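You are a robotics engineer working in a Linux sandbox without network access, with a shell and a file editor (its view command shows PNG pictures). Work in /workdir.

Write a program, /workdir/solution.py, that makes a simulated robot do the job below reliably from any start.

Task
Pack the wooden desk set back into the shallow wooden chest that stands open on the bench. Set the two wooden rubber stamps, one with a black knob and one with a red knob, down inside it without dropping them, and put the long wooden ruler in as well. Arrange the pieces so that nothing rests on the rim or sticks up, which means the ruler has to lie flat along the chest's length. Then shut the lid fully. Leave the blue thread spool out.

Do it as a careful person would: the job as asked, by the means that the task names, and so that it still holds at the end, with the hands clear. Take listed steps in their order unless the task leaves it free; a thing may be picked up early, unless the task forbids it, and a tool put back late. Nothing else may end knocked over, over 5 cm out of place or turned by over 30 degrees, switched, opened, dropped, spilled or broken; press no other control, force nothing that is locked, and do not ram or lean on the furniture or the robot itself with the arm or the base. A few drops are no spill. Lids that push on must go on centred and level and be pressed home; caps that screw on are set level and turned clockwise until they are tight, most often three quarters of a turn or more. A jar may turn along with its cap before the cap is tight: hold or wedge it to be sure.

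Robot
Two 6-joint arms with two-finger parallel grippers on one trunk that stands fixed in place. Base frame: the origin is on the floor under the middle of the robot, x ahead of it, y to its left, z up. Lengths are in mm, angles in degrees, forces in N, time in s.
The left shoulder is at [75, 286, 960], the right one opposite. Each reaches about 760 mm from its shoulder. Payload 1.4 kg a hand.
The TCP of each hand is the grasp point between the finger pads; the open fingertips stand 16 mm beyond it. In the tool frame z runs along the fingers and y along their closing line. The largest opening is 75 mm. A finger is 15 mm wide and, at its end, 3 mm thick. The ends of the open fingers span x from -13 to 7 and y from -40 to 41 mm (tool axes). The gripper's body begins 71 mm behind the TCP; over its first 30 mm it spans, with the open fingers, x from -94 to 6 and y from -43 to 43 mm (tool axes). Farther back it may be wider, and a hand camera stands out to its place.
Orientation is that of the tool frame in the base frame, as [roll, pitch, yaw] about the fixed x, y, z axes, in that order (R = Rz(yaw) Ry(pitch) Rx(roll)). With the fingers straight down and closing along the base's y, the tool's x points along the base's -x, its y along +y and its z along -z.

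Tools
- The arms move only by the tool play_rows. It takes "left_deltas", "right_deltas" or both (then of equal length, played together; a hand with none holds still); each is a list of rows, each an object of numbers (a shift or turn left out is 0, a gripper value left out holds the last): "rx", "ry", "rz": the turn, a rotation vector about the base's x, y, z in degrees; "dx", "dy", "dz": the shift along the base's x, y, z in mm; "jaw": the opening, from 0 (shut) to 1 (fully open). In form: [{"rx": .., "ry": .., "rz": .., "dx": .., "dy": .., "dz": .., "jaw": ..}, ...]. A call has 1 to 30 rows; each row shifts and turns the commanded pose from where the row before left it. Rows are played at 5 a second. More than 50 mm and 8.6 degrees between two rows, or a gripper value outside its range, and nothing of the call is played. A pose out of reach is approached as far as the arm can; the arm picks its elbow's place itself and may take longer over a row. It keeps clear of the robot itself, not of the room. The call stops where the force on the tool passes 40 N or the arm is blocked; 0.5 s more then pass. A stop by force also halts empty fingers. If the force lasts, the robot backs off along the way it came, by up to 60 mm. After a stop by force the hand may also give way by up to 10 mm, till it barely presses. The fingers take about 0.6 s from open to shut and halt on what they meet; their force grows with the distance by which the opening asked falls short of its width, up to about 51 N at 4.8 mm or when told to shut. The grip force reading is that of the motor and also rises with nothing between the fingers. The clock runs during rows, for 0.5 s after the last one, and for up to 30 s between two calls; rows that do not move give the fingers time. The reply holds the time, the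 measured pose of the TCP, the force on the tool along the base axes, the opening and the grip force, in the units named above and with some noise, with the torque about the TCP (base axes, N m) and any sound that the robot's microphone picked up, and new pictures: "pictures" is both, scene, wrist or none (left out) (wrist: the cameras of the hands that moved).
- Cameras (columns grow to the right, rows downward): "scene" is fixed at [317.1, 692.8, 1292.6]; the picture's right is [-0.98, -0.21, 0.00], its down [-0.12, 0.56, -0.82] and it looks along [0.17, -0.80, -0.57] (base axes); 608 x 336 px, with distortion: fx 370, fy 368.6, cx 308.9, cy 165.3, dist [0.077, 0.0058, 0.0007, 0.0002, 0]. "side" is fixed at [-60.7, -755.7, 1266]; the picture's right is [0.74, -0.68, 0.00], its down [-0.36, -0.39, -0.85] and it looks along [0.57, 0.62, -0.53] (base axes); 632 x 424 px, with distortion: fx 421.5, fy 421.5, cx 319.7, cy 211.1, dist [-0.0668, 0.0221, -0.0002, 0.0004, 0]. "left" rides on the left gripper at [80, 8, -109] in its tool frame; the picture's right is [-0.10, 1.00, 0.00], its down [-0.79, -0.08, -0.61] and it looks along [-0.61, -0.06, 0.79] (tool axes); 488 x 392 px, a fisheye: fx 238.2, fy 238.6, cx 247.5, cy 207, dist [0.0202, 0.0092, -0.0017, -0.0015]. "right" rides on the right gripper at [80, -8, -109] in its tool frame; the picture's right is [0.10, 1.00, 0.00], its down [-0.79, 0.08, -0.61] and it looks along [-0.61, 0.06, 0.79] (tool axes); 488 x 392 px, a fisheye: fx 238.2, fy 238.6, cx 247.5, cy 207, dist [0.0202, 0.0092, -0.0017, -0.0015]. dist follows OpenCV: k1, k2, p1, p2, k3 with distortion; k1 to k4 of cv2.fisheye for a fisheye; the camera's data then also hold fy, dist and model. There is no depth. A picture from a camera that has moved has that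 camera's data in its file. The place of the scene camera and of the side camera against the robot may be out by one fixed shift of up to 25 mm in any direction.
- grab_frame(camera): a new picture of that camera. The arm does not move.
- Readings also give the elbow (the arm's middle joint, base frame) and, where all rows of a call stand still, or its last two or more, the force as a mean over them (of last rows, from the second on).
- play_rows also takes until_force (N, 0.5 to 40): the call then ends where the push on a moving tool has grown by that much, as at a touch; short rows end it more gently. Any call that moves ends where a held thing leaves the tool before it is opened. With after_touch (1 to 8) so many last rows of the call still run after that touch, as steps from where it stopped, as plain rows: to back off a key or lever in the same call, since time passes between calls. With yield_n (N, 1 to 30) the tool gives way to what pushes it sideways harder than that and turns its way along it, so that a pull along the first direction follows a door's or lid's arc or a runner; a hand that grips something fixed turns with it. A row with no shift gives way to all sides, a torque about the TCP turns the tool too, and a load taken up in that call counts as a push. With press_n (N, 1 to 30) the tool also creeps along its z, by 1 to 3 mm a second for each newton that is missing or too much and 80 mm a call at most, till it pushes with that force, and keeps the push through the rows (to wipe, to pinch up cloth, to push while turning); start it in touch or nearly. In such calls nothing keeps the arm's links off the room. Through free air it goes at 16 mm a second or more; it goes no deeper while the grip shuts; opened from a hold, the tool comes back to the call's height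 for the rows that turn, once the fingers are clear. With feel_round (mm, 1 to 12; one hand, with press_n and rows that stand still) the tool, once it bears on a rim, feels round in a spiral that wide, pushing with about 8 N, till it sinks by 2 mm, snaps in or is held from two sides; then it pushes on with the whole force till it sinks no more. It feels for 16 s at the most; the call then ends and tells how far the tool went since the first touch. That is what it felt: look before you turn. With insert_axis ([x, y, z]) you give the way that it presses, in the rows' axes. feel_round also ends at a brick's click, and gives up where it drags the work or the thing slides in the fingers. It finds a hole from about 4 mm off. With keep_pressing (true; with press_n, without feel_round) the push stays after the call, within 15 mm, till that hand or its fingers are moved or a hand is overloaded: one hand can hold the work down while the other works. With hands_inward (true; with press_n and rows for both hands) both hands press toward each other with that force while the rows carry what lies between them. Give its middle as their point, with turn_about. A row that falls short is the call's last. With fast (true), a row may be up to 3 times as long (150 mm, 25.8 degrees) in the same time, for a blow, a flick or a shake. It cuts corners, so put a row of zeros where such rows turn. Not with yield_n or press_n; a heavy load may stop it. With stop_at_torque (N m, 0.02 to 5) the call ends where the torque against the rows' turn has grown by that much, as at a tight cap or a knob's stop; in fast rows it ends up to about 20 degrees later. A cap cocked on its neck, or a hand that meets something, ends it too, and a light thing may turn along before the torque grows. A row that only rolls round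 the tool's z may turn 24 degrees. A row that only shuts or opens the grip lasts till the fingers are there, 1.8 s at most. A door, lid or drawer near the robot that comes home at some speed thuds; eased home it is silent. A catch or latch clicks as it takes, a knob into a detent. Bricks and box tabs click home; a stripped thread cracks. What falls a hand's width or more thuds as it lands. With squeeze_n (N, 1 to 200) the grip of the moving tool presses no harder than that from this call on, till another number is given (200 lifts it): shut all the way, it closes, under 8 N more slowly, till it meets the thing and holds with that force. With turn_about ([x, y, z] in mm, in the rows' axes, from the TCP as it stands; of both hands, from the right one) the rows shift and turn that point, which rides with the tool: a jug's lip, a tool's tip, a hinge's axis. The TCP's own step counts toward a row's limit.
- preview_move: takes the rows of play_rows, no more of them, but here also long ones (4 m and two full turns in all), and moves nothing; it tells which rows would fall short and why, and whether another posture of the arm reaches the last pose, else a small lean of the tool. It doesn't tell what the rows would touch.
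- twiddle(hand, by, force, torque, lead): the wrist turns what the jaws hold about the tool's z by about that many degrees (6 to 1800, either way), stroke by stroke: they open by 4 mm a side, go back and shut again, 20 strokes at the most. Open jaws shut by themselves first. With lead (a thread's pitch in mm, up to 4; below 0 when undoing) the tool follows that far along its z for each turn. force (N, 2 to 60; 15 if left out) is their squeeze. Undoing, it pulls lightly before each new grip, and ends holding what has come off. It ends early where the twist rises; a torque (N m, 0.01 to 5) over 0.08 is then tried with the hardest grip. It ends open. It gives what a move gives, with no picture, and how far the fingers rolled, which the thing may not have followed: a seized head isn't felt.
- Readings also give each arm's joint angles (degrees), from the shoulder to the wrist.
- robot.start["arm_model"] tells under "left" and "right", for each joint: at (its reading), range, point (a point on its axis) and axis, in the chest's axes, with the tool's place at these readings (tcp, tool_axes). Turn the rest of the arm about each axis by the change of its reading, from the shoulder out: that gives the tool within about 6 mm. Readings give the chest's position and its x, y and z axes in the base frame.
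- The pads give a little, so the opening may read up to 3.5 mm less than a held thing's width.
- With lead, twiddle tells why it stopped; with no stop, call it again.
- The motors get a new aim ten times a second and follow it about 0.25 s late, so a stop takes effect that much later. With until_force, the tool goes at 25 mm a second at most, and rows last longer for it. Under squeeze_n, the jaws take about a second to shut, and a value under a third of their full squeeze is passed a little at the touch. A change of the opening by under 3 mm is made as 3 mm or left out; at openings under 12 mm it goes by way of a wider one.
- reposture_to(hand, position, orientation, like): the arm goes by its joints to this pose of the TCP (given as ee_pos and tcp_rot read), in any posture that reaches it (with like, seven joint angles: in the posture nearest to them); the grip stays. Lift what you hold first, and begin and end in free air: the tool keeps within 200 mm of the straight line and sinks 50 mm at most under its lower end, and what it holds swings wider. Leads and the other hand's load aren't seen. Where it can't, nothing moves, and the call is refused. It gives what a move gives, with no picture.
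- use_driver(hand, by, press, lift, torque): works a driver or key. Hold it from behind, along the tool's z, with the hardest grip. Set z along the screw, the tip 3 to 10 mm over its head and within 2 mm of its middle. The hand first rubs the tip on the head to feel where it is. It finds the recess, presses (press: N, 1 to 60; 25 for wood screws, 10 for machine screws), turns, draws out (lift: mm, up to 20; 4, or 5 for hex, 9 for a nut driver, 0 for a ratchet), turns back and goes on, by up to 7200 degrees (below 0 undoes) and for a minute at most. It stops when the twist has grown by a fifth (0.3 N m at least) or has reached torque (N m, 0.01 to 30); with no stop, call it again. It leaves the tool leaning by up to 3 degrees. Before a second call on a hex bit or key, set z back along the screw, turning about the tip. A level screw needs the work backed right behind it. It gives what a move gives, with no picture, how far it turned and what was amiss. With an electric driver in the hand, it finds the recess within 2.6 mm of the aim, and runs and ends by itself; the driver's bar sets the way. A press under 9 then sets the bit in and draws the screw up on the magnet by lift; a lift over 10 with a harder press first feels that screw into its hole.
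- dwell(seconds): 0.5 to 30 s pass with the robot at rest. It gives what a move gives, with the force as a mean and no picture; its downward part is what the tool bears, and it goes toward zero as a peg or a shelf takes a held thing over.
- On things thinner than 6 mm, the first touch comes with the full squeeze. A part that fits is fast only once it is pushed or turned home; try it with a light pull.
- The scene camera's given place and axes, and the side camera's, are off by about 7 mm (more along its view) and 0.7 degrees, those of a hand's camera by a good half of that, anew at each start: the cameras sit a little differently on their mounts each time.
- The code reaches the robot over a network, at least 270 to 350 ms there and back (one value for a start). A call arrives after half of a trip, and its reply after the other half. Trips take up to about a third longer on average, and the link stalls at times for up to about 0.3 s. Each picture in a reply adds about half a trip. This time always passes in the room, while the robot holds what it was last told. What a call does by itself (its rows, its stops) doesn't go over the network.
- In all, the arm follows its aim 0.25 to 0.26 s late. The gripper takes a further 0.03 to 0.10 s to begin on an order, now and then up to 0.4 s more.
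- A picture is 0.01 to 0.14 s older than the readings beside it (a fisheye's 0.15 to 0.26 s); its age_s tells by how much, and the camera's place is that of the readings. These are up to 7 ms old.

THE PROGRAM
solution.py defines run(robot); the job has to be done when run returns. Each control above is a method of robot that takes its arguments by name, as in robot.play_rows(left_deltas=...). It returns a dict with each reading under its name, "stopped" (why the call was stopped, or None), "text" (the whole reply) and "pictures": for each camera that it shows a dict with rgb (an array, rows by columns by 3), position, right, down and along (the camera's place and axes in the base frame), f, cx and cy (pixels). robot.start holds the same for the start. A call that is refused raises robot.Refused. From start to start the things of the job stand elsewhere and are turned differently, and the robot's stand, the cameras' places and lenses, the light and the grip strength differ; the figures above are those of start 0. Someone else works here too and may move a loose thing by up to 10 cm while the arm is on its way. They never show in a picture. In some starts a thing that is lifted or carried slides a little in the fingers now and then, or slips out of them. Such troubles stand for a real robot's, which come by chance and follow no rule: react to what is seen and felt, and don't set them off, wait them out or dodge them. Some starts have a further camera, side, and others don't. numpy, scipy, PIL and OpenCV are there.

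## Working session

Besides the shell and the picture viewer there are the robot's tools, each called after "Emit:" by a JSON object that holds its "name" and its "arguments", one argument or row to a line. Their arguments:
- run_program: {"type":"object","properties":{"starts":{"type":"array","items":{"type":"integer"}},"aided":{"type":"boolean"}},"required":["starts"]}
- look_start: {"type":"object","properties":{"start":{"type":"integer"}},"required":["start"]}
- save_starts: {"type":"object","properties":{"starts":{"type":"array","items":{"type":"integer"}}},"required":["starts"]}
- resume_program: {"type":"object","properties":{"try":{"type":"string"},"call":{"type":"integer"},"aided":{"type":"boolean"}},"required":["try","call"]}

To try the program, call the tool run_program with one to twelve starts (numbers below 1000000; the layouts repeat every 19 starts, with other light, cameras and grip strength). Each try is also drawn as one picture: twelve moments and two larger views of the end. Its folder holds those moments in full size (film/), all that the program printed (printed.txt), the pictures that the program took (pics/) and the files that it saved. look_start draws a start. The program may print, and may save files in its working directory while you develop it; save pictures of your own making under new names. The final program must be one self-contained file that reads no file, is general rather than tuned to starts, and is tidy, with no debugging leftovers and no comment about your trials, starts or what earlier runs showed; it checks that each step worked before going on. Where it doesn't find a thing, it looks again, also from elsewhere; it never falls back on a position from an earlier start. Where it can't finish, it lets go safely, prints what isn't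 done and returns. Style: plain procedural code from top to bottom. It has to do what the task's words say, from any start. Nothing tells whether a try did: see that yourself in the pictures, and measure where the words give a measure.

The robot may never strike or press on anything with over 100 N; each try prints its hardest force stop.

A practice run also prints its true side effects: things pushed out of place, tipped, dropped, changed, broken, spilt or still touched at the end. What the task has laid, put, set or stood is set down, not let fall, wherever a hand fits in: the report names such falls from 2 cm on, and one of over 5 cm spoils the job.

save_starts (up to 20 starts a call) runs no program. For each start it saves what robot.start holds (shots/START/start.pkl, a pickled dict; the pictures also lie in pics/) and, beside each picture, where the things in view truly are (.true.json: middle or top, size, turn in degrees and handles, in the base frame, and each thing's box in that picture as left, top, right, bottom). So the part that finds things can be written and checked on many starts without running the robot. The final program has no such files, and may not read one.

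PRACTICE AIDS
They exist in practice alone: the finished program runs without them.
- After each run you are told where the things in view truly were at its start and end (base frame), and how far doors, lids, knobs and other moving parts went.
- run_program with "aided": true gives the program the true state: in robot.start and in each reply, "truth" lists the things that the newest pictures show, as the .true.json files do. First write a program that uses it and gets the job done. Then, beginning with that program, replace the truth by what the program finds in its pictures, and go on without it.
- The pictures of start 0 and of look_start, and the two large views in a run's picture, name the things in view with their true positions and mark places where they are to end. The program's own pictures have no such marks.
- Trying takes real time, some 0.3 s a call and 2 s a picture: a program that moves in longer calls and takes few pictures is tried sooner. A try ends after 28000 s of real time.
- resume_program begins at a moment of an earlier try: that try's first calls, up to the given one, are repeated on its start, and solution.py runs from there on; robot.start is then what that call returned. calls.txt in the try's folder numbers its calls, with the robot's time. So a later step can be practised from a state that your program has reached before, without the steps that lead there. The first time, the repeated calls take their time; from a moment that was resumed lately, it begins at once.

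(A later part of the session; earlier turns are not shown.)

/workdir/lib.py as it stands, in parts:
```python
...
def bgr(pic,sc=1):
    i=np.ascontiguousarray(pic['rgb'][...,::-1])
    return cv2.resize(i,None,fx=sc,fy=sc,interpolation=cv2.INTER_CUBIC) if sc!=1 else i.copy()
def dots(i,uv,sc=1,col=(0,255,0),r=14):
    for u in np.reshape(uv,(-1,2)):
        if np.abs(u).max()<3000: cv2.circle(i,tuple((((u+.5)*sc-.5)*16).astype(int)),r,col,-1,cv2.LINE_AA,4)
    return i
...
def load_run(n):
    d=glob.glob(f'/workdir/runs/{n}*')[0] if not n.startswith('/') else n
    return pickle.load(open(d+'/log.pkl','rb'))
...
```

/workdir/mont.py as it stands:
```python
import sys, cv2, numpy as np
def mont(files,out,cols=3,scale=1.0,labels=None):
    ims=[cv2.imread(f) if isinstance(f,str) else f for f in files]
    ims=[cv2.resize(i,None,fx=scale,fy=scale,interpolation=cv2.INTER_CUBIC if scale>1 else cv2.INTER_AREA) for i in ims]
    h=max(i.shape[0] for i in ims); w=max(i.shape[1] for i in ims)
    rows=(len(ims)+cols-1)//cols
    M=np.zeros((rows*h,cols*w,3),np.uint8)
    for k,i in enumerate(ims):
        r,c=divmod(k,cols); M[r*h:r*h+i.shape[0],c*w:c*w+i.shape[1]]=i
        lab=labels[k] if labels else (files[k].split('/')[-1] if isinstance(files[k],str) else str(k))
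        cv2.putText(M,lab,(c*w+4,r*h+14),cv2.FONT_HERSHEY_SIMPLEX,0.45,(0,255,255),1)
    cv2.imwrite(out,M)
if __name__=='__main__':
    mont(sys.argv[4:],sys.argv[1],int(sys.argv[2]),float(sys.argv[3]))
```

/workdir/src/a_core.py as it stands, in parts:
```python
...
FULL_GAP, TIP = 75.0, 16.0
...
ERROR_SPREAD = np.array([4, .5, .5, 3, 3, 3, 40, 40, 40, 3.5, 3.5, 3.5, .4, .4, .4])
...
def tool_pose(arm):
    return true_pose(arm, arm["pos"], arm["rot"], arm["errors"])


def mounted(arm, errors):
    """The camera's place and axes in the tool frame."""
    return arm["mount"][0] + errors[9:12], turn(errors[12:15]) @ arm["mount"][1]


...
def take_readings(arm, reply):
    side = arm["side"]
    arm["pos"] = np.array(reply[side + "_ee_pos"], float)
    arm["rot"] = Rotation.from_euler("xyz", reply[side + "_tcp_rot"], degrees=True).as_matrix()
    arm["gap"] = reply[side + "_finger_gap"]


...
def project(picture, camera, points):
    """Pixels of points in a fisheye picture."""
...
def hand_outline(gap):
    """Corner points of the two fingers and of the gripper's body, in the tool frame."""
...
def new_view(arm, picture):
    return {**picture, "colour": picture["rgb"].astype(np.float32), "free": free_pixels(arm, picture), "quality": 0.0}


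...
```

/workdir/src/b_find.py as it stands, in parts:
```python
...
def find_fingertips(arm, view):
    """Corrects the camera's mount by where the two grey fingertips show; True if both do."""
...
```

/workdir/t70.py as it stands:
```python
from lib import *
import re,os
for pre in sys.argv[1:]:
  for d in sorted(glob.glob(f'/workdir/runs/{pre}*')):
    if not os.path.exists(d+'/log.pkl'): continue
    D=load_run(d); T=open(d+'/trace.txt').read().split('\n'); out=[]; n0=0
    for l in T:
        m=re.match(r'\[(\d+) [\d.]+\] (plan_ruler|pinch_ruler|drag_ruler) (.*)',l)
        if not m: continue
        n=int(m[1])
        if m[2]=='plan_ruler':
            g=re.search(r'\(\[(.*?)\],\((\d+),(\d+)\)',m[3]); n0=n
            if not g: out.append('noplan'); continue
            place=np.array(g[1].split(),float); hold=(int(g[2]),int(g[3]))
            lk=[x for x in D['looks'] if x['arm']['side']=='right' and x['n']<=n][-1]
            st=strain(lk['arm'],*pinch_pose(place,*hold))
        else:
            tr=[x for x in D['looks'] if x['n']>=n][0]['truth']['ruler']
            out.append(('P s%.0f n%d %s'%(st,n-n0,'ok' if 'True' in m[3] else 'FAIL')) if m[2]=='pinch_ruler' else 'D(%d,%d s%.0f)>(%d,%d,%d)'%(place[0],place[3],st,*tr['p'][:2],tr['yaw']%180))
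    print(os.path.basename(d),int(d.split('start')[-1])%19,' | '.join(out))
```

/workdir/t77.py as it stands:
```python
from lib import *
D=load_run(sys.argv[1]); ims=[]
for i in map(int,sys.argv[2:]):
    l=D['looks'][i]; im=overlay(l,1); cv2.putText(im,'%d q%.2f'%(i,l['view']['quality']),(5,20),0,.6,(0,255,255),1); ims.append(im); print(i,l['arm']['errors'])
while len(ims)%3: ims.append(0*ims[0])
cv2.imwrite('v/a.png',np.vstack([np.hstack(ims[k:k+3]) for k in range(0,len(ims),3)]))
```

```bash
cd /workdir && python t70.py 029; awk '/plan_ruler/{f=1} f' runs/029_start200/trace.txt | sed 's/ bl(.*ru(/ ru(/; s/ lid 92.0//; s/ right//' | cut -c1-150 | head -120
```

```text
029_start191 1 D(-30,90 s-22)>(-24,-419,89) | P s-19 n11 ok
029_start197 7 P s-22 n18 ok
029_start199 9 D(-35,90 s-26)>(-28,-418,89) | P s-17 n17 ok
[93 219.8] plan_ruler  0 -> ([ -30. -402.    0.   90.],(100,20),-20,20) at [-252.1 -506.6  511.6] gap 55.7
[95 227.0]     go [-254.5  145.6  527.2] True calls 1 err [ 1.1 -3.4  2.5] [-0.3  0.2  0.1]
[97 232.6]     go [  37.  -429.6  175. ] True calls 1 err [ 1.3 -1.5  7.1] [ 0.4 -0.7  0.4]
[98 235.1]     go [  37.  -429.6   89.9] True calls 1 err [-1.9  0.9  0.2] [ 0.2 -0.   0.2]
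[99 236.2]   look#22 [  36.6 -428.9   92. ] q 0.75 inn [ 1.6 -0.2  1.9] gap 74.7 ru(0,-425,0 y-90 t0)
[99 236.2] find_ruler 1.72/0.00 [   2.  -431.1    0.    90. ] -> [  -1.  -430.1    0.    90. ] 
[101 242.2]     go [  34.  -428.6   31.9] True calls 2 err [ 0.2 -0.2 -2. ] [-0.  -0.1 -0.3]
[103 245.1]   look#23 [  32.7 -429.4   29.1] q 0.75 inn [-1.6 -0.7 -0.8] gap 74.7 ru(0,-425,0 y-90 t0)
[103 245.1] find_ruler 1.52/0.00 [  -1.  -430.1    0.    90. ] -> [  -1.  -430.1    0.    90. ] 
[105 250.1]     go [  34.  -428.6   31.9] True calls 2 err [-0.4 -0.2 -1.8] [-0.2  0.2  0.2]
[107 254.5] land_at_ruler   -> True at [  14.4 -430.9   10.7] gap 74.7
[108 257.6] MOVED ruler [   0. -425.] [ -19. -401.] -90.0
[109 260.4] drag_ruler  [ -30. -402.    0.   90.] -> None at [   7.  -399.4   32.1] gap 74.7
[111 265.9]     go [ -60. -400.  210.] True calls 1 err [-5.4 -2.4 -1.9] [-0.4  0.8 -0.3]
[111 265.9]     go [ -60. -400.  210.] True calls 0 err [-5.4 -2.4 -1.9] [-0.4  0.8 -0.3]
[112 267.0]   look#24 [ -68.1 -402.1  206.8] q 0.67 inn [-2.7  0.3 -1.3] gap 74.7 ru(-20,-400,0 y-90 t0)
[112 267.0] find_ruler 1.53/0.00 None -> [ -17.  -406.8    0.    90. ] 
[112 267.0] plan_ruler  1 -> ([ -17.  -406.8    0.    90. ],(100,20),-24,20) at [ -68.1 -402.1  206.8] gap 74.7
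[114 275.9]     go [  -2.7 -513.8  175. ] True calls 1 err [6.1 2.7 7.9] [ 0.5 -0.1  0.1]
[115 278.6]     go [  -2.7 -513.8   86.8] True calls 1 err [-1.7  0.8  0.9] [0.4 0.4 0.2]
[116 279.6]   look#25 [  -4.8 -512.6   87.3] q 0.59 inn [-0.5  0.4 -0.4] gap 60.2 ru(-20,-400,0 y-90 t0)
[116 279.6] find_ruler 1.21/0.00 [ -17.  -406.8    0.    90. ] -> [  -5.  -406.9    0.    89.3] 
[117 285.4]     go [   8.  -513.8   28.9] True calls 1 err [ 1.9 -0.   2. ] [-0.1 -0.4 -0.1]
[118 286.5]   look#26 [   9.8 -513.8   30.9] q 0.00 inn [ 0.  -0.  -0.1] gap 60.2 ru(-20,-400,0 y-90 t0)
[118 286.5] find_ruler 0.68/0.00 [  -5.  -406.9    0.    89.3] -> [  -7.  -406.9    0.    90. ] 
[119 291.5]     go [   7.2 -513.8   28.9] True calls 1 err [ 2.  -0.7 -0.4] [ 0.1 -0.4 -0.4]
[121 298.9] land_at_ruler   -> True at [ -13.7 -512.1    7.9] gap 60.2
[124 306.7] pinch_ruler  (100,20) -> False at [  -1.1 -513.    20.2] gap 0.0
[127 314.6]   look#27 [   2.4 -513.5  174.3] q 0.70 inn [-0.6 -0.3 -0.5] gap 44.1 ru(-19,-400,0 y-90 t0)
[127 314.6] find_ruler 1.20/0.00 [  -7.  -406.9    0.    90. ] -> [  -4.  -407.9    0.    90. ] 
[127 314.6] plan_ruler  0 -> ([ -35. -402.    0.   90.],(100,20),-24,20) at [   2.4 -513.5  174.3] gap 44.1
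[129 324.6]     go [  30.9 -405.7  175. ] True calls 1 err [ 0.4 -1.6  8.5] [-0.4 -0.   0.2]
[130 327.0]     go [  30.9 -405.7   89.9] True calls 1 err [1.8 0.1 3.8] [-0.3 -0.  -0. ]
[131 328.1]   look#28 [  35.3 -405.6   96.5] q 0.78 inn [ 2.6 -0.1  2.9] gap 75.0 ru(-19,-400,0 y-90 t0)
[131 328.1] find_ruler 1.66/0.00 [  -4.  -407.9    0.    90. ] -> [ -21.  -402.9    0.    90. ] 
[132 332.2]     go [  14.1 -400.4   31.7] True calls 1 err [ 0.6  0.3 -0.2] [ 0.  -0.1  0.1]
[133 333.2]   look#29 [  15.2 -400.3   32. ] q 0.80 inn [ 0.5 -0.2  0.5] gap 75.0 ru(-19,-400,0 y-90 t0)
[133 333.2] find_ruler 1.49/0.00 [ -21.  -402.9    0.    90. ] -> [ -21.  -402.9    0.    90. ] 
[133 333.2]     go [  14.1 -400.4   31.6] True calls 0 err [1.1 0.1 0.3] [ 0.1 -0.2  0. ]
[135 339.1] land_at_ruler   -> True at [  -5.6 -403.5   12.1] gap 75.0
[137 344.3] drag_ruler  [ -35. -402.    0.   90.] -> None at [   1.5 -399.3   33.1] gap 75.0
[139 349.6]     go [ -60. -400.  210.] True calls 1 err [-4.7 -2.   0.8] [-0.4  0.5 -0.5]
[139 349.6]     go [ -60. -400.  210.] True calls 0 err [-4.7 -2.   0.8] [-0.4  0.5 -0.5]
[140 350.7]   look#30 [ -66.5 -401.7  209.5] q 0.67 inn [-1.8  0.2 -1.3] gap 75.0 ru(-23,-399,0 y-89 t0)
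[140 350.7] find_ruler 1.49/0.00 None -> [ -20.1 -404.3    0.    91. ] 
[140 350.7] plan_ruler  1 -> ([ -20.1 -404.3    0.    91. ],(100,20),-24,20) at [ -66.5 -401.7  209.5] gap 75.0
[142 359.9]     go [  -3.9 -511.1  175. ] True calls 1 err [6.3 0.9 7.5] [0.6 0.  0.2]
[143 362.4]     go [  -3.9 -511.1   86.7] True calls 1 err [-0.  -1.2  0.9] [0.5 0.  0.2]
[144 363.5]   look#31 [  -4.1 -512.2   87.6] q 0.66 inn [-0.1  0.2 -0. ] gap 60.0 ru(-23,-399,0 y-89 t0)
[144 363.5] find_ruler 1.13/0.00 [ -20.1 -404.3    0.    91. ] -> [  -8.  -407.3    0.    90.6] 
[145 369.6]     go [   7.4 -514.2   28.9] True calls 1 err [ 2.5  1.2 -0.8] [ 0.3 -0.5  0.3]
[146 370.6]   look#32 [  10.  -513.    28.1] q 0.00 inn [0. 0. 0.] gap 60.0 ru(-23,-399,0 y-89 t0)
[146 370.6] find_ruler 0.74/0.00 [  -8.  -407.3    0.    90.6] -> [  -8.  -407.3    0.    91. ] 
[146 370.6]     go [   8.  -514.2   28.9] True calls 0 err [ 2.   1.2 -0.8] [ 0.3 -0.5 -0. ]
[148 379.6] land_at_ruler   -> True at [ -11.3 -512.     9.8] gap 60.0
[151 387.4] pinch_ruler  (100,20) -> False at [   0.7 -513.4   21.4] gap 0.0
[154 395.8]   look#33 [  -0.  -509.5  171.2] q 0.72 inn [-5.2  4.1 -2.6] gap 44.1 ru(-25,-399,0 y-90 t0)
[154 395.8] find_ruler 1.18/0.00 [  -8.  -407.3    0.    91. ] -> [ -19.1 -402.3    0.    90.6] 
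[154 395.8] plan_ruler  0 -> ([ -35. -402.    0.   90.],(100,20),-24,20) at [  -0.  -509.5  171.2] gap 44.1
[156 405.9]     go [  15.9 -399.6  175. ] True calls 1 err [-0.8 -2.4  3.7] [-0.4  0.7  0.3]
[158 410.1]     go [  15.9 -399.6   89.6] True calls 2 err [2.5 1.2 1.3] [ 0.2 -0.4 -0.3]
[159 411.2]   look#34 [  25.  -400.7   96.9] q 0.78 inn [ 6.6 -2.3  6. ] gap 74.9 ru(-25,-399,0 y-90 t0)
[159 411.2] find_ruler 1.69/0.00 [ -19.1 -402.3    0.    90.6] -> [ -28.  -402.3    0.    90. ] 
[160 415.2]     go [   7.1 -399.8   31.5] True calls 1 err [-0.3 -1.  -2.4] [-0.1  0.3 -0.1]
[161 416.3]   look#35 [   6.7 -401.2   29.3] q 0.81 inn [-0.2 -0.4  0.2] gap 74.9 ru(-25,-399,0 y-90 t0)
[161 416.3] find_ruler 1.40/0.00 [ -28.  -402.3    0.    90. ] -> [ -27.  -402.2    0.    90.3] 
[162 419.4]     go [   8.1 -399.6   31.5] True calls 1 err [ 2.  -0.8 -1.5] [-0.  -0.4 -0.3]
[164 423.8] land_at_ruler   -> True at [ -13.9 -403.5   10.2] gap 74.9
[166 428.7] drag_ruler  [ -35. -402.    0.   90.] -> None at [   3.3 -398.6   33.1] gap 74.9
[168 434.1]     go [ -60. -400.  210.] True calls 1 err [-3.6 -1.5 -1.3] [-0.5  0.4 -0.6]
[168 434.1]     go [ -60. -400.  210.] True calls 0 err [-3.6 -1.5 -1.3] [-0.5  0.4 -0.6]
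[169 435.1]   look#36 [ -64.2 -401.6  207.5] q 0.68 inn [-0.5 -0.1 -1.2] gap 74.9 ru(-26,-399,0 y-90 t0)
[169 435.1] find_ruler 1.56/0.00 None -> [ -23.  -406.2    0.    90. ] 
[169 435.1] plan_ruler  1 -> ([ -23.  -406.2    0.    90. ],(100,20),-24,20) at [ -64.2 -401.6  207.5] gap 74.9
[171 443.8]     go [  -8.7 -513.2  175. ] True calls 1 err [ 5.7  3.7 10.7] [0.2 0.  0.3]
[172 446.2]     go [  -8.7 -513.2   86.7] True calls 1 err [-1.5 -1.9 -1. ] [0.3 0.7 0.2]
[173 447.3]   look#37 [ -10.2 -515.3   85.7] q 0.67 inn [-0.1 -0.2  0. ] gap 60.2 ru(-26,-399,0 y-90 t0)
[173 447.3] find_ruler 1.18/0.00 [ -23.  -406.2    0.    90. ] -> [ -12.  -406.2    0.    89.7] 
[176 459.8]     go [   1.6 -513.1   28.8] True calls 3 err [-1.   1.2 -1.1] [ 0.1  0.4 -0. ]
[177 460.9]   look#38 [   0.7 -512.    27.7] q 0.00 inn [ 0.1 -0.  -0. ] gap 60.2 ru(-26,-399,0 y-90 t0)
[177 460.9] find_ruler 0.79/0.00 [ -12.  -406.2    0.    89.7] -> [ -11.  -406.2    0.    90. ] 
[177 460.9]     go [   3.2 -513.1   28.9] True calls 0 err [-2.5  1.2 -1.1] [ 0.1  0.4 -0.3]
[179 470.0] land_at_ruler   -> True at [ -16.8 -511.7    9.2] gap 60.2
[182 478.2] pinch_ruler  (100,20) -> False at [  -4.2 -512.2   19. ] gap 0.0
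[185 486.5]   look#39 [  -8.3 -508.4  172. ] q 0.70 inn [-4.3  3.7 -2.1] gap 44.1 ru(-26,-399,0 y-90 t0)
[185 486.5] find_ruler 1.08/0.00 [ -11.  -406.2    0.    90. ] -> [ -20.4 -410.7    0.    90.6] 
[185 486.5] plan_ruler  0 -> ([ -35. -402.    0.   90.],(100,20),-24,20) at [  -8.3 -508.4  172. ] gap 44.1
[187 495.0]     go [  14.6 -408.3  175. ] True calls 1 err [ 3.6 -1.8  4.6] [-0.6  0.6 -0.3]
[189 499.1]     go [  14.6 -408.3   89.6] True calls 2 err [ 0.4  0.1 -0.1] [-0.2 -0.2 -0.2]
[190 500.2]   look#40 [  20.1 -409.    93.6] q 0.80 inn [ 5.1 -0.8  4.2] gap 75.0 ru(-26,-399,0 y-90 t0)
[190 500.2] find_ruler 1.72/0.00 [ -20.4 -410.7    0.    90.6] -> [ -29.  -405.7    0.    90. ] 
[191 504.3]     go [   6.1 -403.3   31.5] True calls 1 err [ 1.6 -1.3 -0.6] [ 0.2 -0.2  0.3]
[192 505.4]   look#41 [   8.2 -405.2   31.3] q 0.81 inn [ 0.4 -0.6  0.4] gap 75.0 ru(-26,-399,0 y-90 t0)
[192 505.4] find_ruler 1.47/0.00 [ -29.  -405.7    0.    90. ] -> [ -28.  -405.7    0.    90.3] 
[192 505.4]     go [   7.1 -403.2   31.5] True calls 0 err [ 1.1 -2.  -0.2] [ 0.2 -0.2 -0.1]
[194 511.1] land_at_ruler   -> True at [ -10.9 -405.4   13.4] gap 75.0
[196 516.0] drag_ruler  [ -35. -402.    0.   90.] -> None at [  -0.  -400.    34.4] gap 75.0
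[198 521.3]     go [ -60. -400.  210.] True calls 1 err [-3.1 -3.   1.5] [-0.6  0.5 -0.4]
[198 521.3]     go [ -60. -400.  210.] True calls 0 err [-3.1 -3.   1.5] [-0.6  0.5 -0.4]
[199 522.4]   look#42 [ -62.3 -402.6  210.9] q 0.68 inn [ 0.8  0.4 -0.6] gap 75.0 ru(-26,-399,0 y-90 t0)
[199 522.4] find_ruler 1.56/0.00 None -> [ -23.  -405.6    0.    90.3] 
[199 522.4] plan_ruler  1 -> ([ -23.  -405.6    0.    90.3],(100,20),-24,20) at [ -62.3 -402.6  210.9] gap 75.0
[201 530.9]     go [  -8.1 -512.6  175. ] True calls 1 err [5.2 2.6 7.6] [ 0.4 -0.1  0.4]
[202 533.4]     go [  -8.1 -512.6   86.7] True calls 1 err [-0.5  0.7  1.5] [0.5 0.5 0.3]
[203 534.5]   look#43 [  -7.7 -512.6   88.6] q 0.71 inn [ 0.8 -0.7  0.5] gap 60.0 ru(-26,-399,0 y-90 t0)
[203 534.5] find_ruler 1.15/0.00 [ -23.  -405.6    0.    90.3] -> [ -12.  -404.6    0.    89.7] 
[207 549.8]     go [   1.6 -511.5   28.8] True calls 4 err [ 0.7  0.  -0.4] [-0.1 -0.1  0. ]
[208 550.9]   look#44 [   2.4 -511.3   28.6] q 0.00 inn [0.1 0.1 0.1] gap 60.0 ru(-26,-399,0 y-90 t0)
[208 550.9] find_ruler 0.71/0.00 [ -12.  -404.6    0.    89.7] -> [ -11.  -404.6    0.    90.6] 
[208 550.9]     go [   4.4 -511.4   28.9] True calls 0 err [-1.9  0.1 -0.3] [-0.1 -0.1 -1. ]
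[210 560.2] land_at_ruler   -> True at [ -16.7 -509.5    8.1] gap 60.0
[213 568.0] pinch_ruler  (100,20) -> False at [  -3.5 -510.1   20. ] gap 0.0
[216 575.8]   look#45 [  -4.8 -506.7  170. ] q 0.73 inn [-4.5  3.  -2.4] gap 44.1 ru(-25,-398,0 y-89 t0)
[216 575.8] find_ruler 1.17/0.00 [ -11.  -404.6    0.    90.6] -> [ -18.9 -404.9    0.    91.3] 
[216 575.8] plan_ruler  0 -> ([ -35. -402.    0.   90.],(100,20),-24,20) at [  -4.8 -506.7  170. ] gap 44.1
[218 584.4]     go [  16.  -402.1  175. ] True calls 1 err [-2.6 -0.9  3.3] [0.1 0.8 0.4]
[220 588.5]     go [  16.  -402.1   89.6] True calls 2 err [ 2.5  0.5 -0.8] [-0.1 -0.5 -0.2]
[221 589.6]   look#46 [  22.7 -402.2   92.1] q 0.78 inn [ 4.2 -0.6  3.2] gap 75.0 ru(-25,-398,0 y-89 t0)
[221 589.6] find_ruler 1.68/0.00 [ -18.9 -404.9    0.    91.3] -> [ -28.  -403.9    0.    90.6] 
[222 593.6] MOVED ruler [ -25. -398.] [ -34. -458.] -89.0Traceback (most recent call last):
  File "/workdir/t70.py", line 18, in <module>
    tr=[x for x in D['looks'] if x['n']>=n][0]['truth']['ruler']
       ~~~~~~~~~~~~~~~~~~~~~~~~~~~~~~~~~~~~^^^
IndexError: list index out of range
```

```bash
cd /workdir && cat > t86.py <<'EOF'
# landings: last two moves
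from lib import *
import re,os
for pre in sys.argv[1:]:
  for d in sorted(glob.glob(f'/workdir/runs/{pre}*')):
    if not os.path.exists(d+'/log.pkl'): continue
    D=load_run(d); L=D['log']; T=open(d+'/trace.txt').read().split('\n')
    for k,l in enumerate(T):
        m=re.match(r'\[(\d+) [\d.]+\] land_at_ruler .*-> True',l)
        if not m: continue
        n=int(m[1]); nxt=[x for x in T[k:] if 'pinch_ruler' in x or 'drag_ruler' in x][0]
        arm=dict([x for x in D['looks'] if x['arm']['side']=='right' and x['n']<=n][-1]['arm']); s=''
        for j in range(n-3,n+(3 if 'pinch' in nxt else 1)):
            nm,kw,r=L[j]; take_readings(arm,r); p,R=tool_pose(arm); cmd=sum(x.get('dz',0) for x in kw['right_deltas'])
            if j<=n-1 or cmd or 'jaw' in kw['right_deltas'][0]: s+=' [%3.0f z%5.1f F%5.1f]'%(cmd,(p+TIP*R[:,2])[2],r['right_ft_force'][2])
        print(os.path.basename(d)[9:],'D' if 'drag' in nxt else 'P'+'+-'['False' in nxt],s[:110])
EOF
python t86.py 029 028
```

```text
191 D  [  0 z 16.0 F  0.9] [-16 z  3.0 F  5.7] [ -6 z  2.2 F 10.0] [ -0 z  3.5 F  0.0]
191 P+  [  0 z 12.7 F  5.0] [-16 z  1.8 F  4.4] [ -7 z  1.3 F  5.0] [  0 z  0.9 F  8.7] [ 21 z  3.1 F -2.6]
197 P+  [ -3 z 13.4 F -3.5] [-16 z  5.5 F  3.3] [-11 z  0.4 F  7.1] [  0 z  0.2 F  5.0] [ 20 z  1.6 F  1.8]
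199 D  [  0 z 15.2 F -1.1] [-15 z  4.1 F  6.1] [ -7 z  1.5 F  7.2] [ -0 z  2.5 F -1.4]
199 P+  [ -8 z 13.2 F  1.1] [-17 z -0.6 F  6.0] [ -5 z -1.4 F  0.9] [  0 z -1.5 F  2.3] [ 21 z  1.0 F  2.9]
200 D  [  3 z 15.7 F -1.2] [-15 z  9.6 F  1.1] [-12 z -3.9 F  2.4] [  0 z -7.4 F -1.9]
200 P-  [ -2 z 13.5 F  0.4] [-16 z -4.8 F  3.8] [ -1 z -7.2 F -0.7] [  0 z -9.7 F -0.2] [ 21 z  5.1 F -3.9]
200 D  [  0 z 17.7 F  4.3] [-17 z  1.1 F -0.6] [ -4 z -2.5 F  0.7] [  0 z -7.0 F -2.2]
200 P-  [  0 z 13.1 F  4.3] [-16 z -4.0 F  3.5] [ -1 z -5.2 F -0.8] [  0 z -7.5 F -2.6] [ 21 z  6.4 F -4.1]
200 D  [  2 z 15.8 F  1.5] [-15 z  3.0 F  3.9] [ -5 z -4.4 F  3.4] [  0 z -5.8 F -0.5]
200 P-  [  0 z 12.7 F -0.2] [-15 z  5.3 F  4.9] [-11 z -5.9 F  2.9] [  0 z -6.2 F  7.3] [ 21 z  3.9 F -3.9]
200 D  [  0 z 17.0 F  3.8] [-16 z  0.3 F  3.7] [ -3 z -1.2 F  0.3] [ -0 z -5.4 F -2.1]
200 P-  [  0 z 13.5 F -1.0] [-16 z 10.6 F  2.1] [-16 z -6.9 F  4.1] [  0 z -6.1 F  0.1] [ 21 z  5.0 F -2.0]
200 D  [  0 z 17.7 F  3.4] [-17 z  1.2 F  2.2] [ -3 z -1.5 F  2.8] [  0 z -4.1 F  2.0]
201 D  [ -1 z 16.9 F  2.7] [-16 z  2.7 F  5.6] [ -5 z  2.9 F  7.2] [  2 z  5.1 F -1.5]
201 D  [  0 z 18.3 F  4.0] [-17 z  4.3 F  5.5] [ -6 z  4.4 F  5.9] [  1 z  4.6 F  6.3]
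201 D  [ -1 z 16.2 F  2.7] [-15 z  7.2 F  5.6] [ -9 z  7.0 F 13.6] [  1 z  6.5 F 11.3]
201 D  [  0 z 18.1 F  2.8] [-17 z  6.1 F  1.2] [ -8 z  5.6 F 10.9] [  0 z  6.4 F  4.7]
201 P+  [ -1 z 12.9 F  5.8] [-14 z  2.4 F  3.3] [ -7 z  1.9 F  5.3] [  0 z  1.7 F  8.0] [ 20 z  2.6 F -0.2]
202 P+  [  0 z 12.0 F  3.4] [-14 z  0.1 F  5.7] [ -5 z -0.2 F  6.2] [  0 z -0.5 F  7.0] [ 19 z  1.1 F -4.6]
204 D  [  0 z 16.5 F -0.3] [-17 z  4.7 F  1.4] [ -7 z  3.2 F  7.0] [ -0 z  4.5 F -1.0]
204 P+  [  0 z 12.9 F  3.2] [-16 z  2.9 F  9.2] [ -8 z  1.8 F  4.4] [  0 z  1.6 F  9.7] [ 20 z  3.3 F -2.5]
207 D  [  2 z 16.3 F  6.5] [-16 z  3.8 F  2.3] [ -6 z  3.3 F  2.8] [ -0 z  3.8 F -1.1]
207 P+  [  0 z 13.0 F  4.2] [-16 z  3.5 F  5.8] [ -9 z  2.7 F  9.6] [  0 z  2.4 F  9.2] [ 20 z  4.1 F -0.5]
154 D  [  0 z 16.1 F  4.4] [-15 z  5.8 F  7.8] [ -8 z  5.6 F  5.8] [ -0 z  5.8 F  8.2]
154 D  [  0 z 15.4 F -4.7] [-15 z 14.6 F  0.6] [-17 z  3.3 F  1.5] [ -0 z  3.8 F -2.1]
154 P+  [  0 z 12.4 F  3.2] [-15 z  3.1 F  8.0] [ -8 z  3.1 F  7.6] [  0 z  2.5 F  7.8] [ 20 z  3.4 F  3.1]
158 D  [  0 z 15.8 F  3.4] [-15 z  5.5 F  6.3] [ -7 z  4.8 F 10.2] [ -0 z  4.9 F  6.9]
158 P+  [  2 z 12.3 F -0.9] [-15 z  9.1 F  2.4] [-14 z  0.3 F  4.5] [  0 z -0.0 F  5.6] [ 20 z  1.5 F -4.1]
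165 D  [ -0 z 16.6 F -4.3] [-16 z  3.8 F  1.5] [ -6 z  2.1 F  9.3] [ -0 z  2.6 F  0.4]
165 P+  [  0 z 12.9 F  3.4] [-15 z  1.0 F  2.4] [ -6 z  0.4 F  9.5] [  0 z  0.3 F  4.6] [ 20 z  1.4 F -4.8]
167 P+  [  0 z 10.7 F  2.4] [-14 z  1.4 F  4.9] [ -6 z  0.5 F  6.5] [  0 z  0.3 F  6.9] [ 19 z  2.0 F -3.0]
172 D  [ -2 z 17.1 F -4.2] [-17 z 12.2 F  3.3] [-15 z  2.2 F  4.9] [ -0 z  3.1 F -0.3]
172 P+  [  0 z 12.6 F  1.8] [-16 z  0.8 F  2.2] [ -6 z  0.4 F  7.3] [  0 z  0.2 F  8.4] [ 21 z  2.1 F -2.0]
174 D  [ -0 z 16.2 F  0.1] [-15 z  3.6 F  2.9] [ -6 z  2.8 F  6.6] [ -1 z  4.1 F -3.5]
174 P+  [  0 z 12.7 F  3.2] [-15 z  1.8 F  6.0] [ -7 z  1.6 F  6.7] [  0 z  0.9 F  5.7] [ 20 z  1.8 F -3.4]
176 P+  [  0 z 13.0 F  3.1] [-16 z  1.7 F  4.3] [ -7 z  1.2 F  6.4] [  0 z  0.5 F  8.1] [ 19 z  1.6 F -4.9]
182 D  [-59 z 16.5 F  9.6] [-16 z  3.4 F  3.2] [ -6 z  1.7 F  1.3] [  1 z  3.5 F  2.6]
182 D  [  0 z 17.3 F  3.6] [-16 z  5.2 F  7.8] [ -7 z  5.8 F  6.8] [  1 z  4.9 F  7.6]
182 D  [  1 z 15.1 F -0.6] [-14 z  5.0 F  4.2] [ -7 z  2.6 F  4.5] [  1 z  2.4 F  5.1]
182 P+  [  1 z 14.0 F -1.9] [-16 z  6.1 F  1.6] [-11 z -1.6 F  6.8] [  0 z -1.6 F -0.1] [ 20 z  3.7 F -4.6]
```

```bash
cd /workdir && python - <<'EOF'
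from lib import *
D=load_run('029_start200')
for i,l in enumerate(D['looks']):
    if l['arm']['side']=='right' and i<34: print(i,l['caller'][:8],'%.2f'%l['view']['quality'],l['arm']['errors'],l['arm']['tips_found'])
EOF
grep -E "pick_stamp|carry|lower " runs/029_start200/trace.txt | cut -c1-170; python t77.py 029_start200 3 5 22 23 25 26
```

```text
3 look_at 0.63 [  -0.8    0.1    0.1   -0.6   -1.5    0.5 -539.2 -176.1 -475.5    9.6   -1.8  -20.9    0.9   -0.2   -1.7] True
4 look_at 0.74 [   0.4    0.4    0.6   -0.4   -0.5    1.7 -535.2 -180.2 -469.     9.1   -3.1  -19.5    0.4   -0.3   -1.7] True
5 look_at 0.70 [   0.    -0.3   -0.     0.6   -0.6    1.6 -533.6 -179.3 -473.7    8.4   -3.5  -18.6    0.2   -0.3   -1.8] True
6 look_at 0.71 [  -0.3   -0.4   -0.2    0.4   -0.7    1.2 -536.2 -177.8 -474.3    8.2   -3.6  -18.5    0.1   -0.2   -1.8] True
12 still_th 0.78 [   0.4   -0.3   -0.2    0.1   -0.8    2.  -531.5 -184.  -470.     7.6   -3.3  -17.8    0.2   -0.2   -1.8] True
13 still_th 0.77 [   0.6   -0.4    0.     0.1   -0.8    2.1 -530.1 -185.4 -469.     7.4   -3.2  -17.6    0.3   -0.2   -1.8] True
14 still_th 0.78 [   0.6   -0.5    0.1    0.1   -0.8    2.1 -529.9 -185.6 -469.3    7.4   -3.1  -17.6    0.3   -0.2   -1.8] True
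15 line_up 0.63 [  -0.    -0.4    0.2    0.2   -0.7    1.7 -530.4 -182.8 -470.6    7.3   -3.1  -17.4    0.3   -0.1   -1.8] True
16 look_bac 0.64 [  -0.1   -0.2    0.     0.2   -0.7    1.5 -530.9 -181.7 -470.5    7.1   -3.   -17.4    0.3   -0.1   -1.8] True
22 still_th 0.75 [  -0.3   -0.4   -0.     0.3   -0.9    1.6 -531.  -181.7 -470.4    7.1   -3.   -17.3    0.3   -0.1   -1.8] True
23 still_th 0.75 [  -0.4   -0.4   -0.     0.3   -0.9    1.6 -531.1 -181.7 -470.5    7.1   -3.   -17.3    0.3   -0.1   -1.8] True
24 look_at 0.67 [  -0.4   -0.5    0.4    0.1   -1.     1.4 -531.8 -181.3 -471.4    6.9   -3.   -17.1    0.3   -0.1   -1.8] True
25 still_th 0.59 [  -0.4   -0.4    0.4    0.1   -1.     1.3 -532.  -181.2 -471.2    6.8   -3.1  -17.     0.3   -0.1   -1.8] True
26 still_th 0.00 [  -0.4   -0.4    0.4    0.1   -1.     1.3 -532.  -181.2 -471.2    6.8   -3.1  -17.     0.3   -0.1   -1.8] True
27 look_bac 0.70 [  -0.4   -0.4    0.5    0.1   -0.9    1.4 -532.  -181.2 -471.2    6.8   -3.1  -17.     0.3   -0.1   -1.8] True
28 still_th 0.78 [  -0.4   -0.7    0.4    0.    -0.9    1.6 -532.3 -181.2 -471.2    6.6   -3.2  -16.8    0.2   -0.1   -1.8] True
29 still_th 0.80 [  -0.5   -0.7    0.4    0.    -0.9    1.6 -532.3 -181.1 -471.2    6.6   -3.2  -16.8    0.2   -0.1   -1.8] True
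30 look_at 0.67 [  -0.4   -0.8    0.9   -0.3   -0.9    1.4 -532.5 -181.  -471.7    6.5   -3.2  -16.7    0.2   -0.1   -1.8] True
31 still_th 0.66 [  -0.4   -0.8    0.9   -0.2   -0.9    1.4 -532.4 -181.  -471.7    6.5   -3.2  -16.6    0.2   -0.1   -1.8] True
32 still_th 0.00 [  -0.4   -0.8    0.9   -0.2   -0.9    1.4 -532.4 -181.  -471.7    6.5   -3.2  -16.6    0.2   -0.1   -1.8] True
33 look_bac 0.72 [   0.1   -0.8    1.4    0.2   -0.7    1.  -532.8 -180.8 -472.3    6.4   -3.4  -16.4    0.1   -0.1   -1.9] True
[32 82.7] pick_stamp left  black R -> True at [-108.2 -319.9   65.5] gap 28.1
[40 101.5] lower left [ 55.  -70.   75.1] R -> None at [ 56.7 -70.1  74.4] gap 28.1
[40 101.5] carry left [ 55.  -70.   75.1] R ((0,0,30),(0,0,12)) -> True at [ 56.7 -70.1  74.4] gap 28.1
[57 138.9] pick_stamp right  red R -> True at [ -98.7 -445.6   60.2] gap 27.6
[65 157.6] lower right [ -60.  -135.    72.6] R -> None at [ -57.6 -134.3   74.9] gap 27.6
[65 157.6] carry right [ -60.  -135.    72.6] R ((0,0,30),(0,0,12)) -> True at [ -57.6 -134.3   74.9] gap 27.6
[82 195.8] pick_stamp left  red R -> True at [ -61.9 -137.7   77.4] gap 27.9
[90 213.6] lower left [55. 70. 75.] R -> None at [59.2 69.8 76.3] gap 27.9
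[90 213.6] carry left [55. 70. 75.] R ((0,0,30),(0,0,12)) -> True at [59.2 69.8 76.3] gap 27.9
3 [  -0.8    0.1    0.1   -0.6   -1.5    0.5 -539.2 -176.1 -475.5    9.6   -1.8  -20.9    0.9   -0.2   -1.7]
5 [   0.    -0.3   -0.     0.6   -0.6    1.6 -533.6 -179.3 -473.7    8.4   -3.5  -18.6    0.2   -0.3   -1.8]
22 [  -0.3   -0.4   -0.     0.3   -0.9    1.6 -531.  -181.7 -470.4    7.1   -3.   -17.3    0.3   -0.1   -1.8]
23 [  -0.4   -0.4   -0.     0.3   -0.9    1.6 -531.1 -181.7 -470.5    7.1   -3.   -17.3    0.3   -0.1   -1.8]
25 [  -0.4   -0.4    0.4    0.1   -1.     1.3 -532.  -181.2 -471.2    6.8   -3.1  -17.     0.3   -0.1   -1.8]
26 [  -0.4   -0.4    0.4    0.1   -1.     1.3 -532.  -181.2 -471.2    6.8   -3.1  -17.     0.3   -0.1   -1.8]
```

View /workdir/v/a.png

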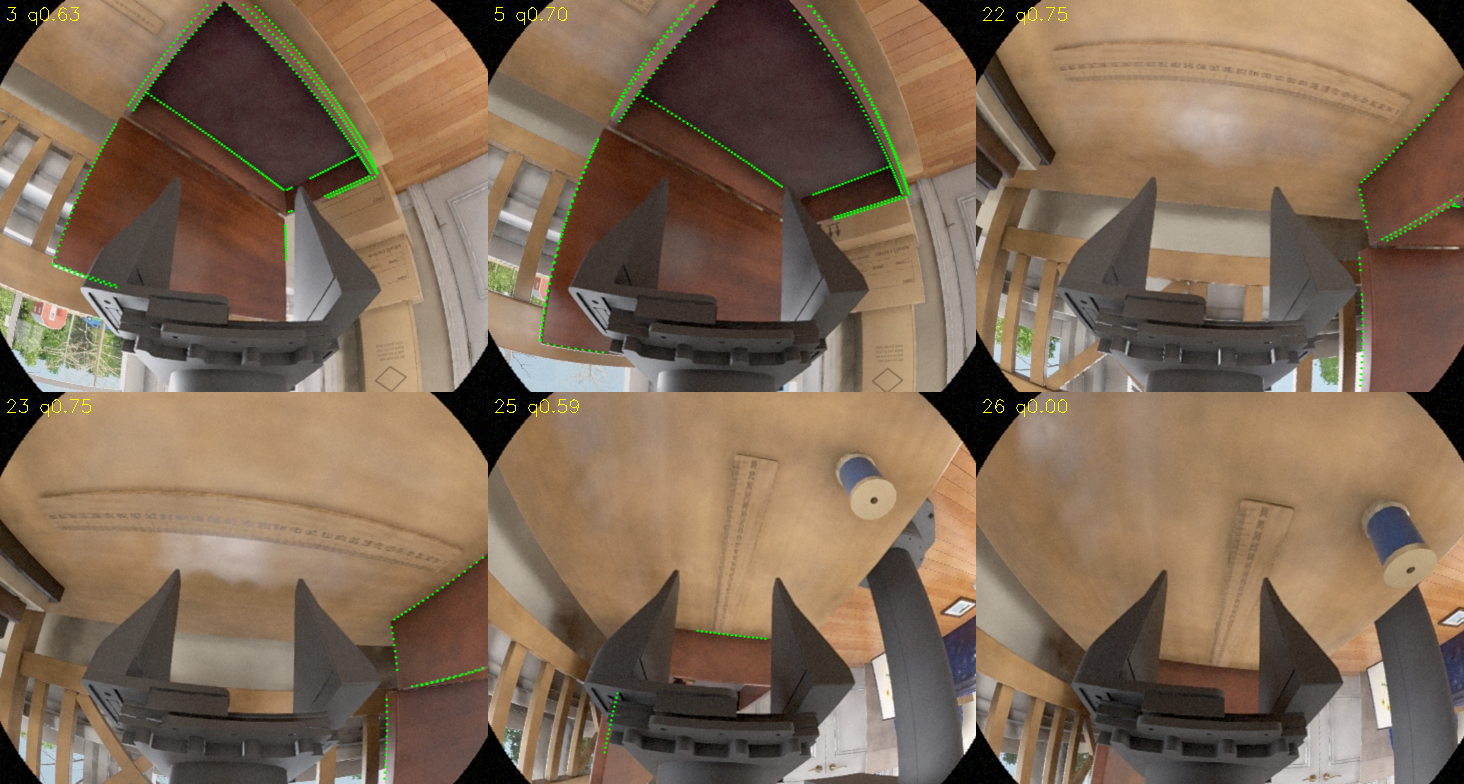

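```bash
cd /workdir && ls runs/029_start200/pics | head -8; python - <<'EOF'
from lib import *
import os
for d in sorted(glob.glob('/workdir/runs/02[3-9]*')):
    if not os.path.exists(d+'/log.pkl'): continue
    D=load_run(d); s=''
    for sd in('left','right'):
        L=[l for l in D['looks'] if l['arm']['side']==sd]
        s+=' %s %s %s'%(sd[0],L[-1]['arm']['errors'][9:],''.join('T' if l['arm']['tips_found'] else '-' for l in L[:4]))
    print(os.path.basename(d)[9:],s)
EOF
```

```text
000_left.json
000_left.png
000_right.json
000_right.png
000_scene.json
000_scene.png
000_side.json
000_side.png
125  l [ 7.3  3.7 -0.3 -0.2 -0.5  0.2] TTTT r [ 0.4  4.   1.9  0.1  0.  -0.3] TTTT
129  l [ 14.    4.  -14.5  -0.2  -0.4   1.9] TTTT r [ 5.   1.7  0.2 -0.  -0.3  0.1] TTTT
131  l [ 1.7  0.9 -3.7 -0.  -0.4  0.3] TTTT r [ 5.1  2.6 -3.9  0.  -0.3  0.3] TTTT
132  l [ 1.4 -0.1  2.9 -0.5 -0.3  0.4] TTTT r [-1.2  0.   1.6 -0.3 -0.2  0.3] TTTT
133  l [-2.5 -2.  -1.9 -0.  -0.4  0.2] TTTT r [-8.7  3.4  7.4  0.2 -0.2  0.2] TTTT
134  l [ 1.9  0.2 -0.2  0.   0.2  0.1] TTTT r [ 5.1  7.3 -0.3 -0.3 -0.3 -0. ] TTTT
135  l [ 6.5 -1.5 -1.2 -0.5 -0.5  0.6] TTTT r [ 1.8  2.5  3.9  0.2 -0.5  0.3] TTTT
136  l [-1.3  0.7  0.9 -0.5 -0.4  0.4] TTTT r [ 3.6  6.   1.9 -0.1 -0.5  0.2] TTTT
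144  l [-7.7 -1.1  9.1 -0.3 -0.6  0.2] TTTT r [ 5.3  3.   1.6  0.2  0.1 -0.1] TTTT
146  l [ 4.4  3.9 -4.3 -0.1 -0.5  0.3] TTTT r [ 3.2 -0.8  0.4  0.2  0.   0.3] TTTT
125  l [ 7.3  3.8 -0.4 -0.2 -0.5  0.2] TTTT r [ 0.2  4.2  1.5  0.2  0.1 -0.2] TTTT
129  l [ 13.8   4.1 -14.5  -0.1  -0.3   1.9] TTTT r [ 5.2  1.5  0.  -0.1 -0.3  0.1] TTTT
134  l [ 8.   0.2 -5.9 -0.  -0.5  0.4] TTTT r [ 5.9  8.1 -1.   0.1 -0.4  0. ] TTTT
139  l [-2.8 -3.4 -2.5 -0.1 -0.2  0.1] TTT r [ 2.8  1.1  3.9 -0.2 -0.7 -0. ] TTTT
144  l [-7.9 -1.6  8.4 -0.5 -0.4  0.2] TTTT r [ 6.   2.5  2.5  0.  -0.2 -0.4] TTTT
148  l [ 1.7 -4.6  3.9  0.3 -0.2  0.3] TTTT r [ 0.8  4.9 -0.9 -0.  -0.7 -0. ] TTTT
153  l [ 4.5 -0.4 -1.3 -0.8 -0.4  0.5] TTTT r [-3.7 -1.3 -0.2  0.2 -0.2  0.5] TTTT
163  l [-5.5  0.2 -0.9 -0.2 -0.1  0.2] TTTT r [ 1.6 -1.8 -2.5 -0.4 -0.6  0.1] TTTT
154  l [ 2.9 -2.6 -1.  -0.1 -0.6  0.3] TTTT r [ 4.   2.   1.3  0.2 -0.7  0.2] TTTT
158  l [-4.1  2.9  3.  -0.4  0.1 -0.1] TTT r [-0.2  0.5  4.  -0.4 -0.8 -0.1] TTTT
165  l [ 5.6 -1.  -6.9 -0.6 -0.2  0.1] TTTT r [ 1.7  3.7  5.5 -0.1  0.1  0. ] TTTT
167  l [ 2.1  4.1 -4.2 -0.  -0.8  0. ] TTTT r [ 0.6 -1.6  3.9  0.4 -0.5 -0. ] TTTT
172  l [ 2.5 -0.  -2.9 -0.  -0.4  0.2] TTTT r [ 5.5 -3.4 -1.5  0.1 -0.1  0.3] TTTT
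174  l [-2.3 -3.1  4.2 -0.4 -0.4  0.4] TTTT r [ 2.8 -1.8  2.5 -0.2  0.2  0. ] TTTT
176  l [ 2.8  0.  -6.1  0.4 -0.7  0. ] TTTT r [ 4.   0.8  3.8 -0.4 -0.4  0.1] TTTT
182  l [ 0.8 -1.3 -3.1  0.2 -0.1  0.4] TTTT r [ 5.6  0.2 -5.9 -0.2 -0.1 -0.3] TTTT
191  l [-4.   2.7  2.  -0.  -0.3  0.2] TTTT r [ 3.   0.4  2.8 -0.1  0.   0.4] TTTT
197  l [-3.   3.6  5.6 -0.4 -0.1  0.3] TTTT r [ 7.  -2.2  4.8 -0.3 -0.  -0.1] TTTT
199  l [ 2.7 -2.5  0.4 -0.1 -0.4  0.4] TTTT r [ 2.1  0.8 -1.7 -0.3 -0.3  0.3] TTTT
200  l [-2.3  0.6  5.8 -0.1 -0.4  0.2] TTTT r [  5.5  -4.1 -14.6  -0.2  -0.2  -2. ] TTTT
201  l [-4.1 -6.6  7.1 -0.1 -0.   0.4] TTTT r [ 3.3 -1.5  1.2  0.1 -0.1  0.3] TTTT
202  l [-7.3 -2.  -0.5  0.2 -0.3 -0.1] TTTT r [ 4.7  2.3  3.8 -0.1 -0.2 -0.2] TTTT
204  l [ 4.4  3.2 -3.  -0.3 -0.3 -0.1] TTTT r [ 3.5  1.7 -0.4 -0.3 -0.1  0.4] TTTT
207  l [10.9 -2.4 -7.8 -0.3 -0.7  0.3] TTTT r [ 4.4  1.7  4.5  0.4 -0.3  0.4] TTTT
```

```bash
cd /workdir && cat runs/029_start200/pics/000_right.json | head -c 900; echo; cat > t87.py <<'EOF'
from lib import *
import json,os
def start_view(d,sd):
    D=load_run(d); arm=dict([l for l in D['looks'] if l['arm']['side']==sd][0]['arm']); l=[l for l in D['looks'] if l['arm']['side']==sd][0]
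    arm.update(errors=np.zeros(15),doubt=np.diag(ERROR_SPREAD**2),gap=75.0)
    pic={**l['view'],'rgb':cv2.imread(glob.glob(f'/workdir/runs/{d}*')[0]+f'/pics/000_{sd}.png')[...,::-1].copy()}
    return arm,new_view(arm,pic)
if __name__=='__main__':
  ims=[]
  for d,sd in(('029_start200','right'),('026_start129','left'),('029_start207','left'),('023_start133','right')):
    arm,v=start_view(d,sd); im=bgr(v,4); a0=dict(arm); print(find_fingertips(arm,v),arm['errors'][9:])
    for a,col in((a0,(0,255,0)),(arm,(0,0,255))):
        for f in hand_outline(75)[:2]: dots(im,project(v,mounted(a,a['errors']),f[:12]),4,col,30)
    ims.append(im[4*150:4*270,4*120:4*370])
  cv2.imwrite('v/a.png',cv2.resize(np.vstack([np.hstack(ims[:2]),np.hstack(ims[2:])]),None,fx=.8,fy=.8,interpolation=cv2.INTER_AREA))
EOF
python t87.py
```

```text
{"position": [178.3, -94.1, 1134.2], "right": [-0.0991, 0.995, 0.0076], "down": [0.7893, 0.0739, 0.6096], "along": [0.606, 0.0664, -0.7927], "f": 238.2, "cx": 247.5, "cy": 207.0, "fy": 238.6, "dist": [0.0202, 0.0092, -0.0017, -0.0015], "model": "fisheye", "age_s": 0.233}
True [  9.6  -1.6 -21.1   1.   -0.1  -1.7]
True [ 16.    1.7 -19.   -1.2   0.1   2. ]
True [ 7.8 -2.  -6.5 -0.1  0.1  0.3]
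True [-9.2  2.4  7.9 -0.2 -0.1  0.2]
```

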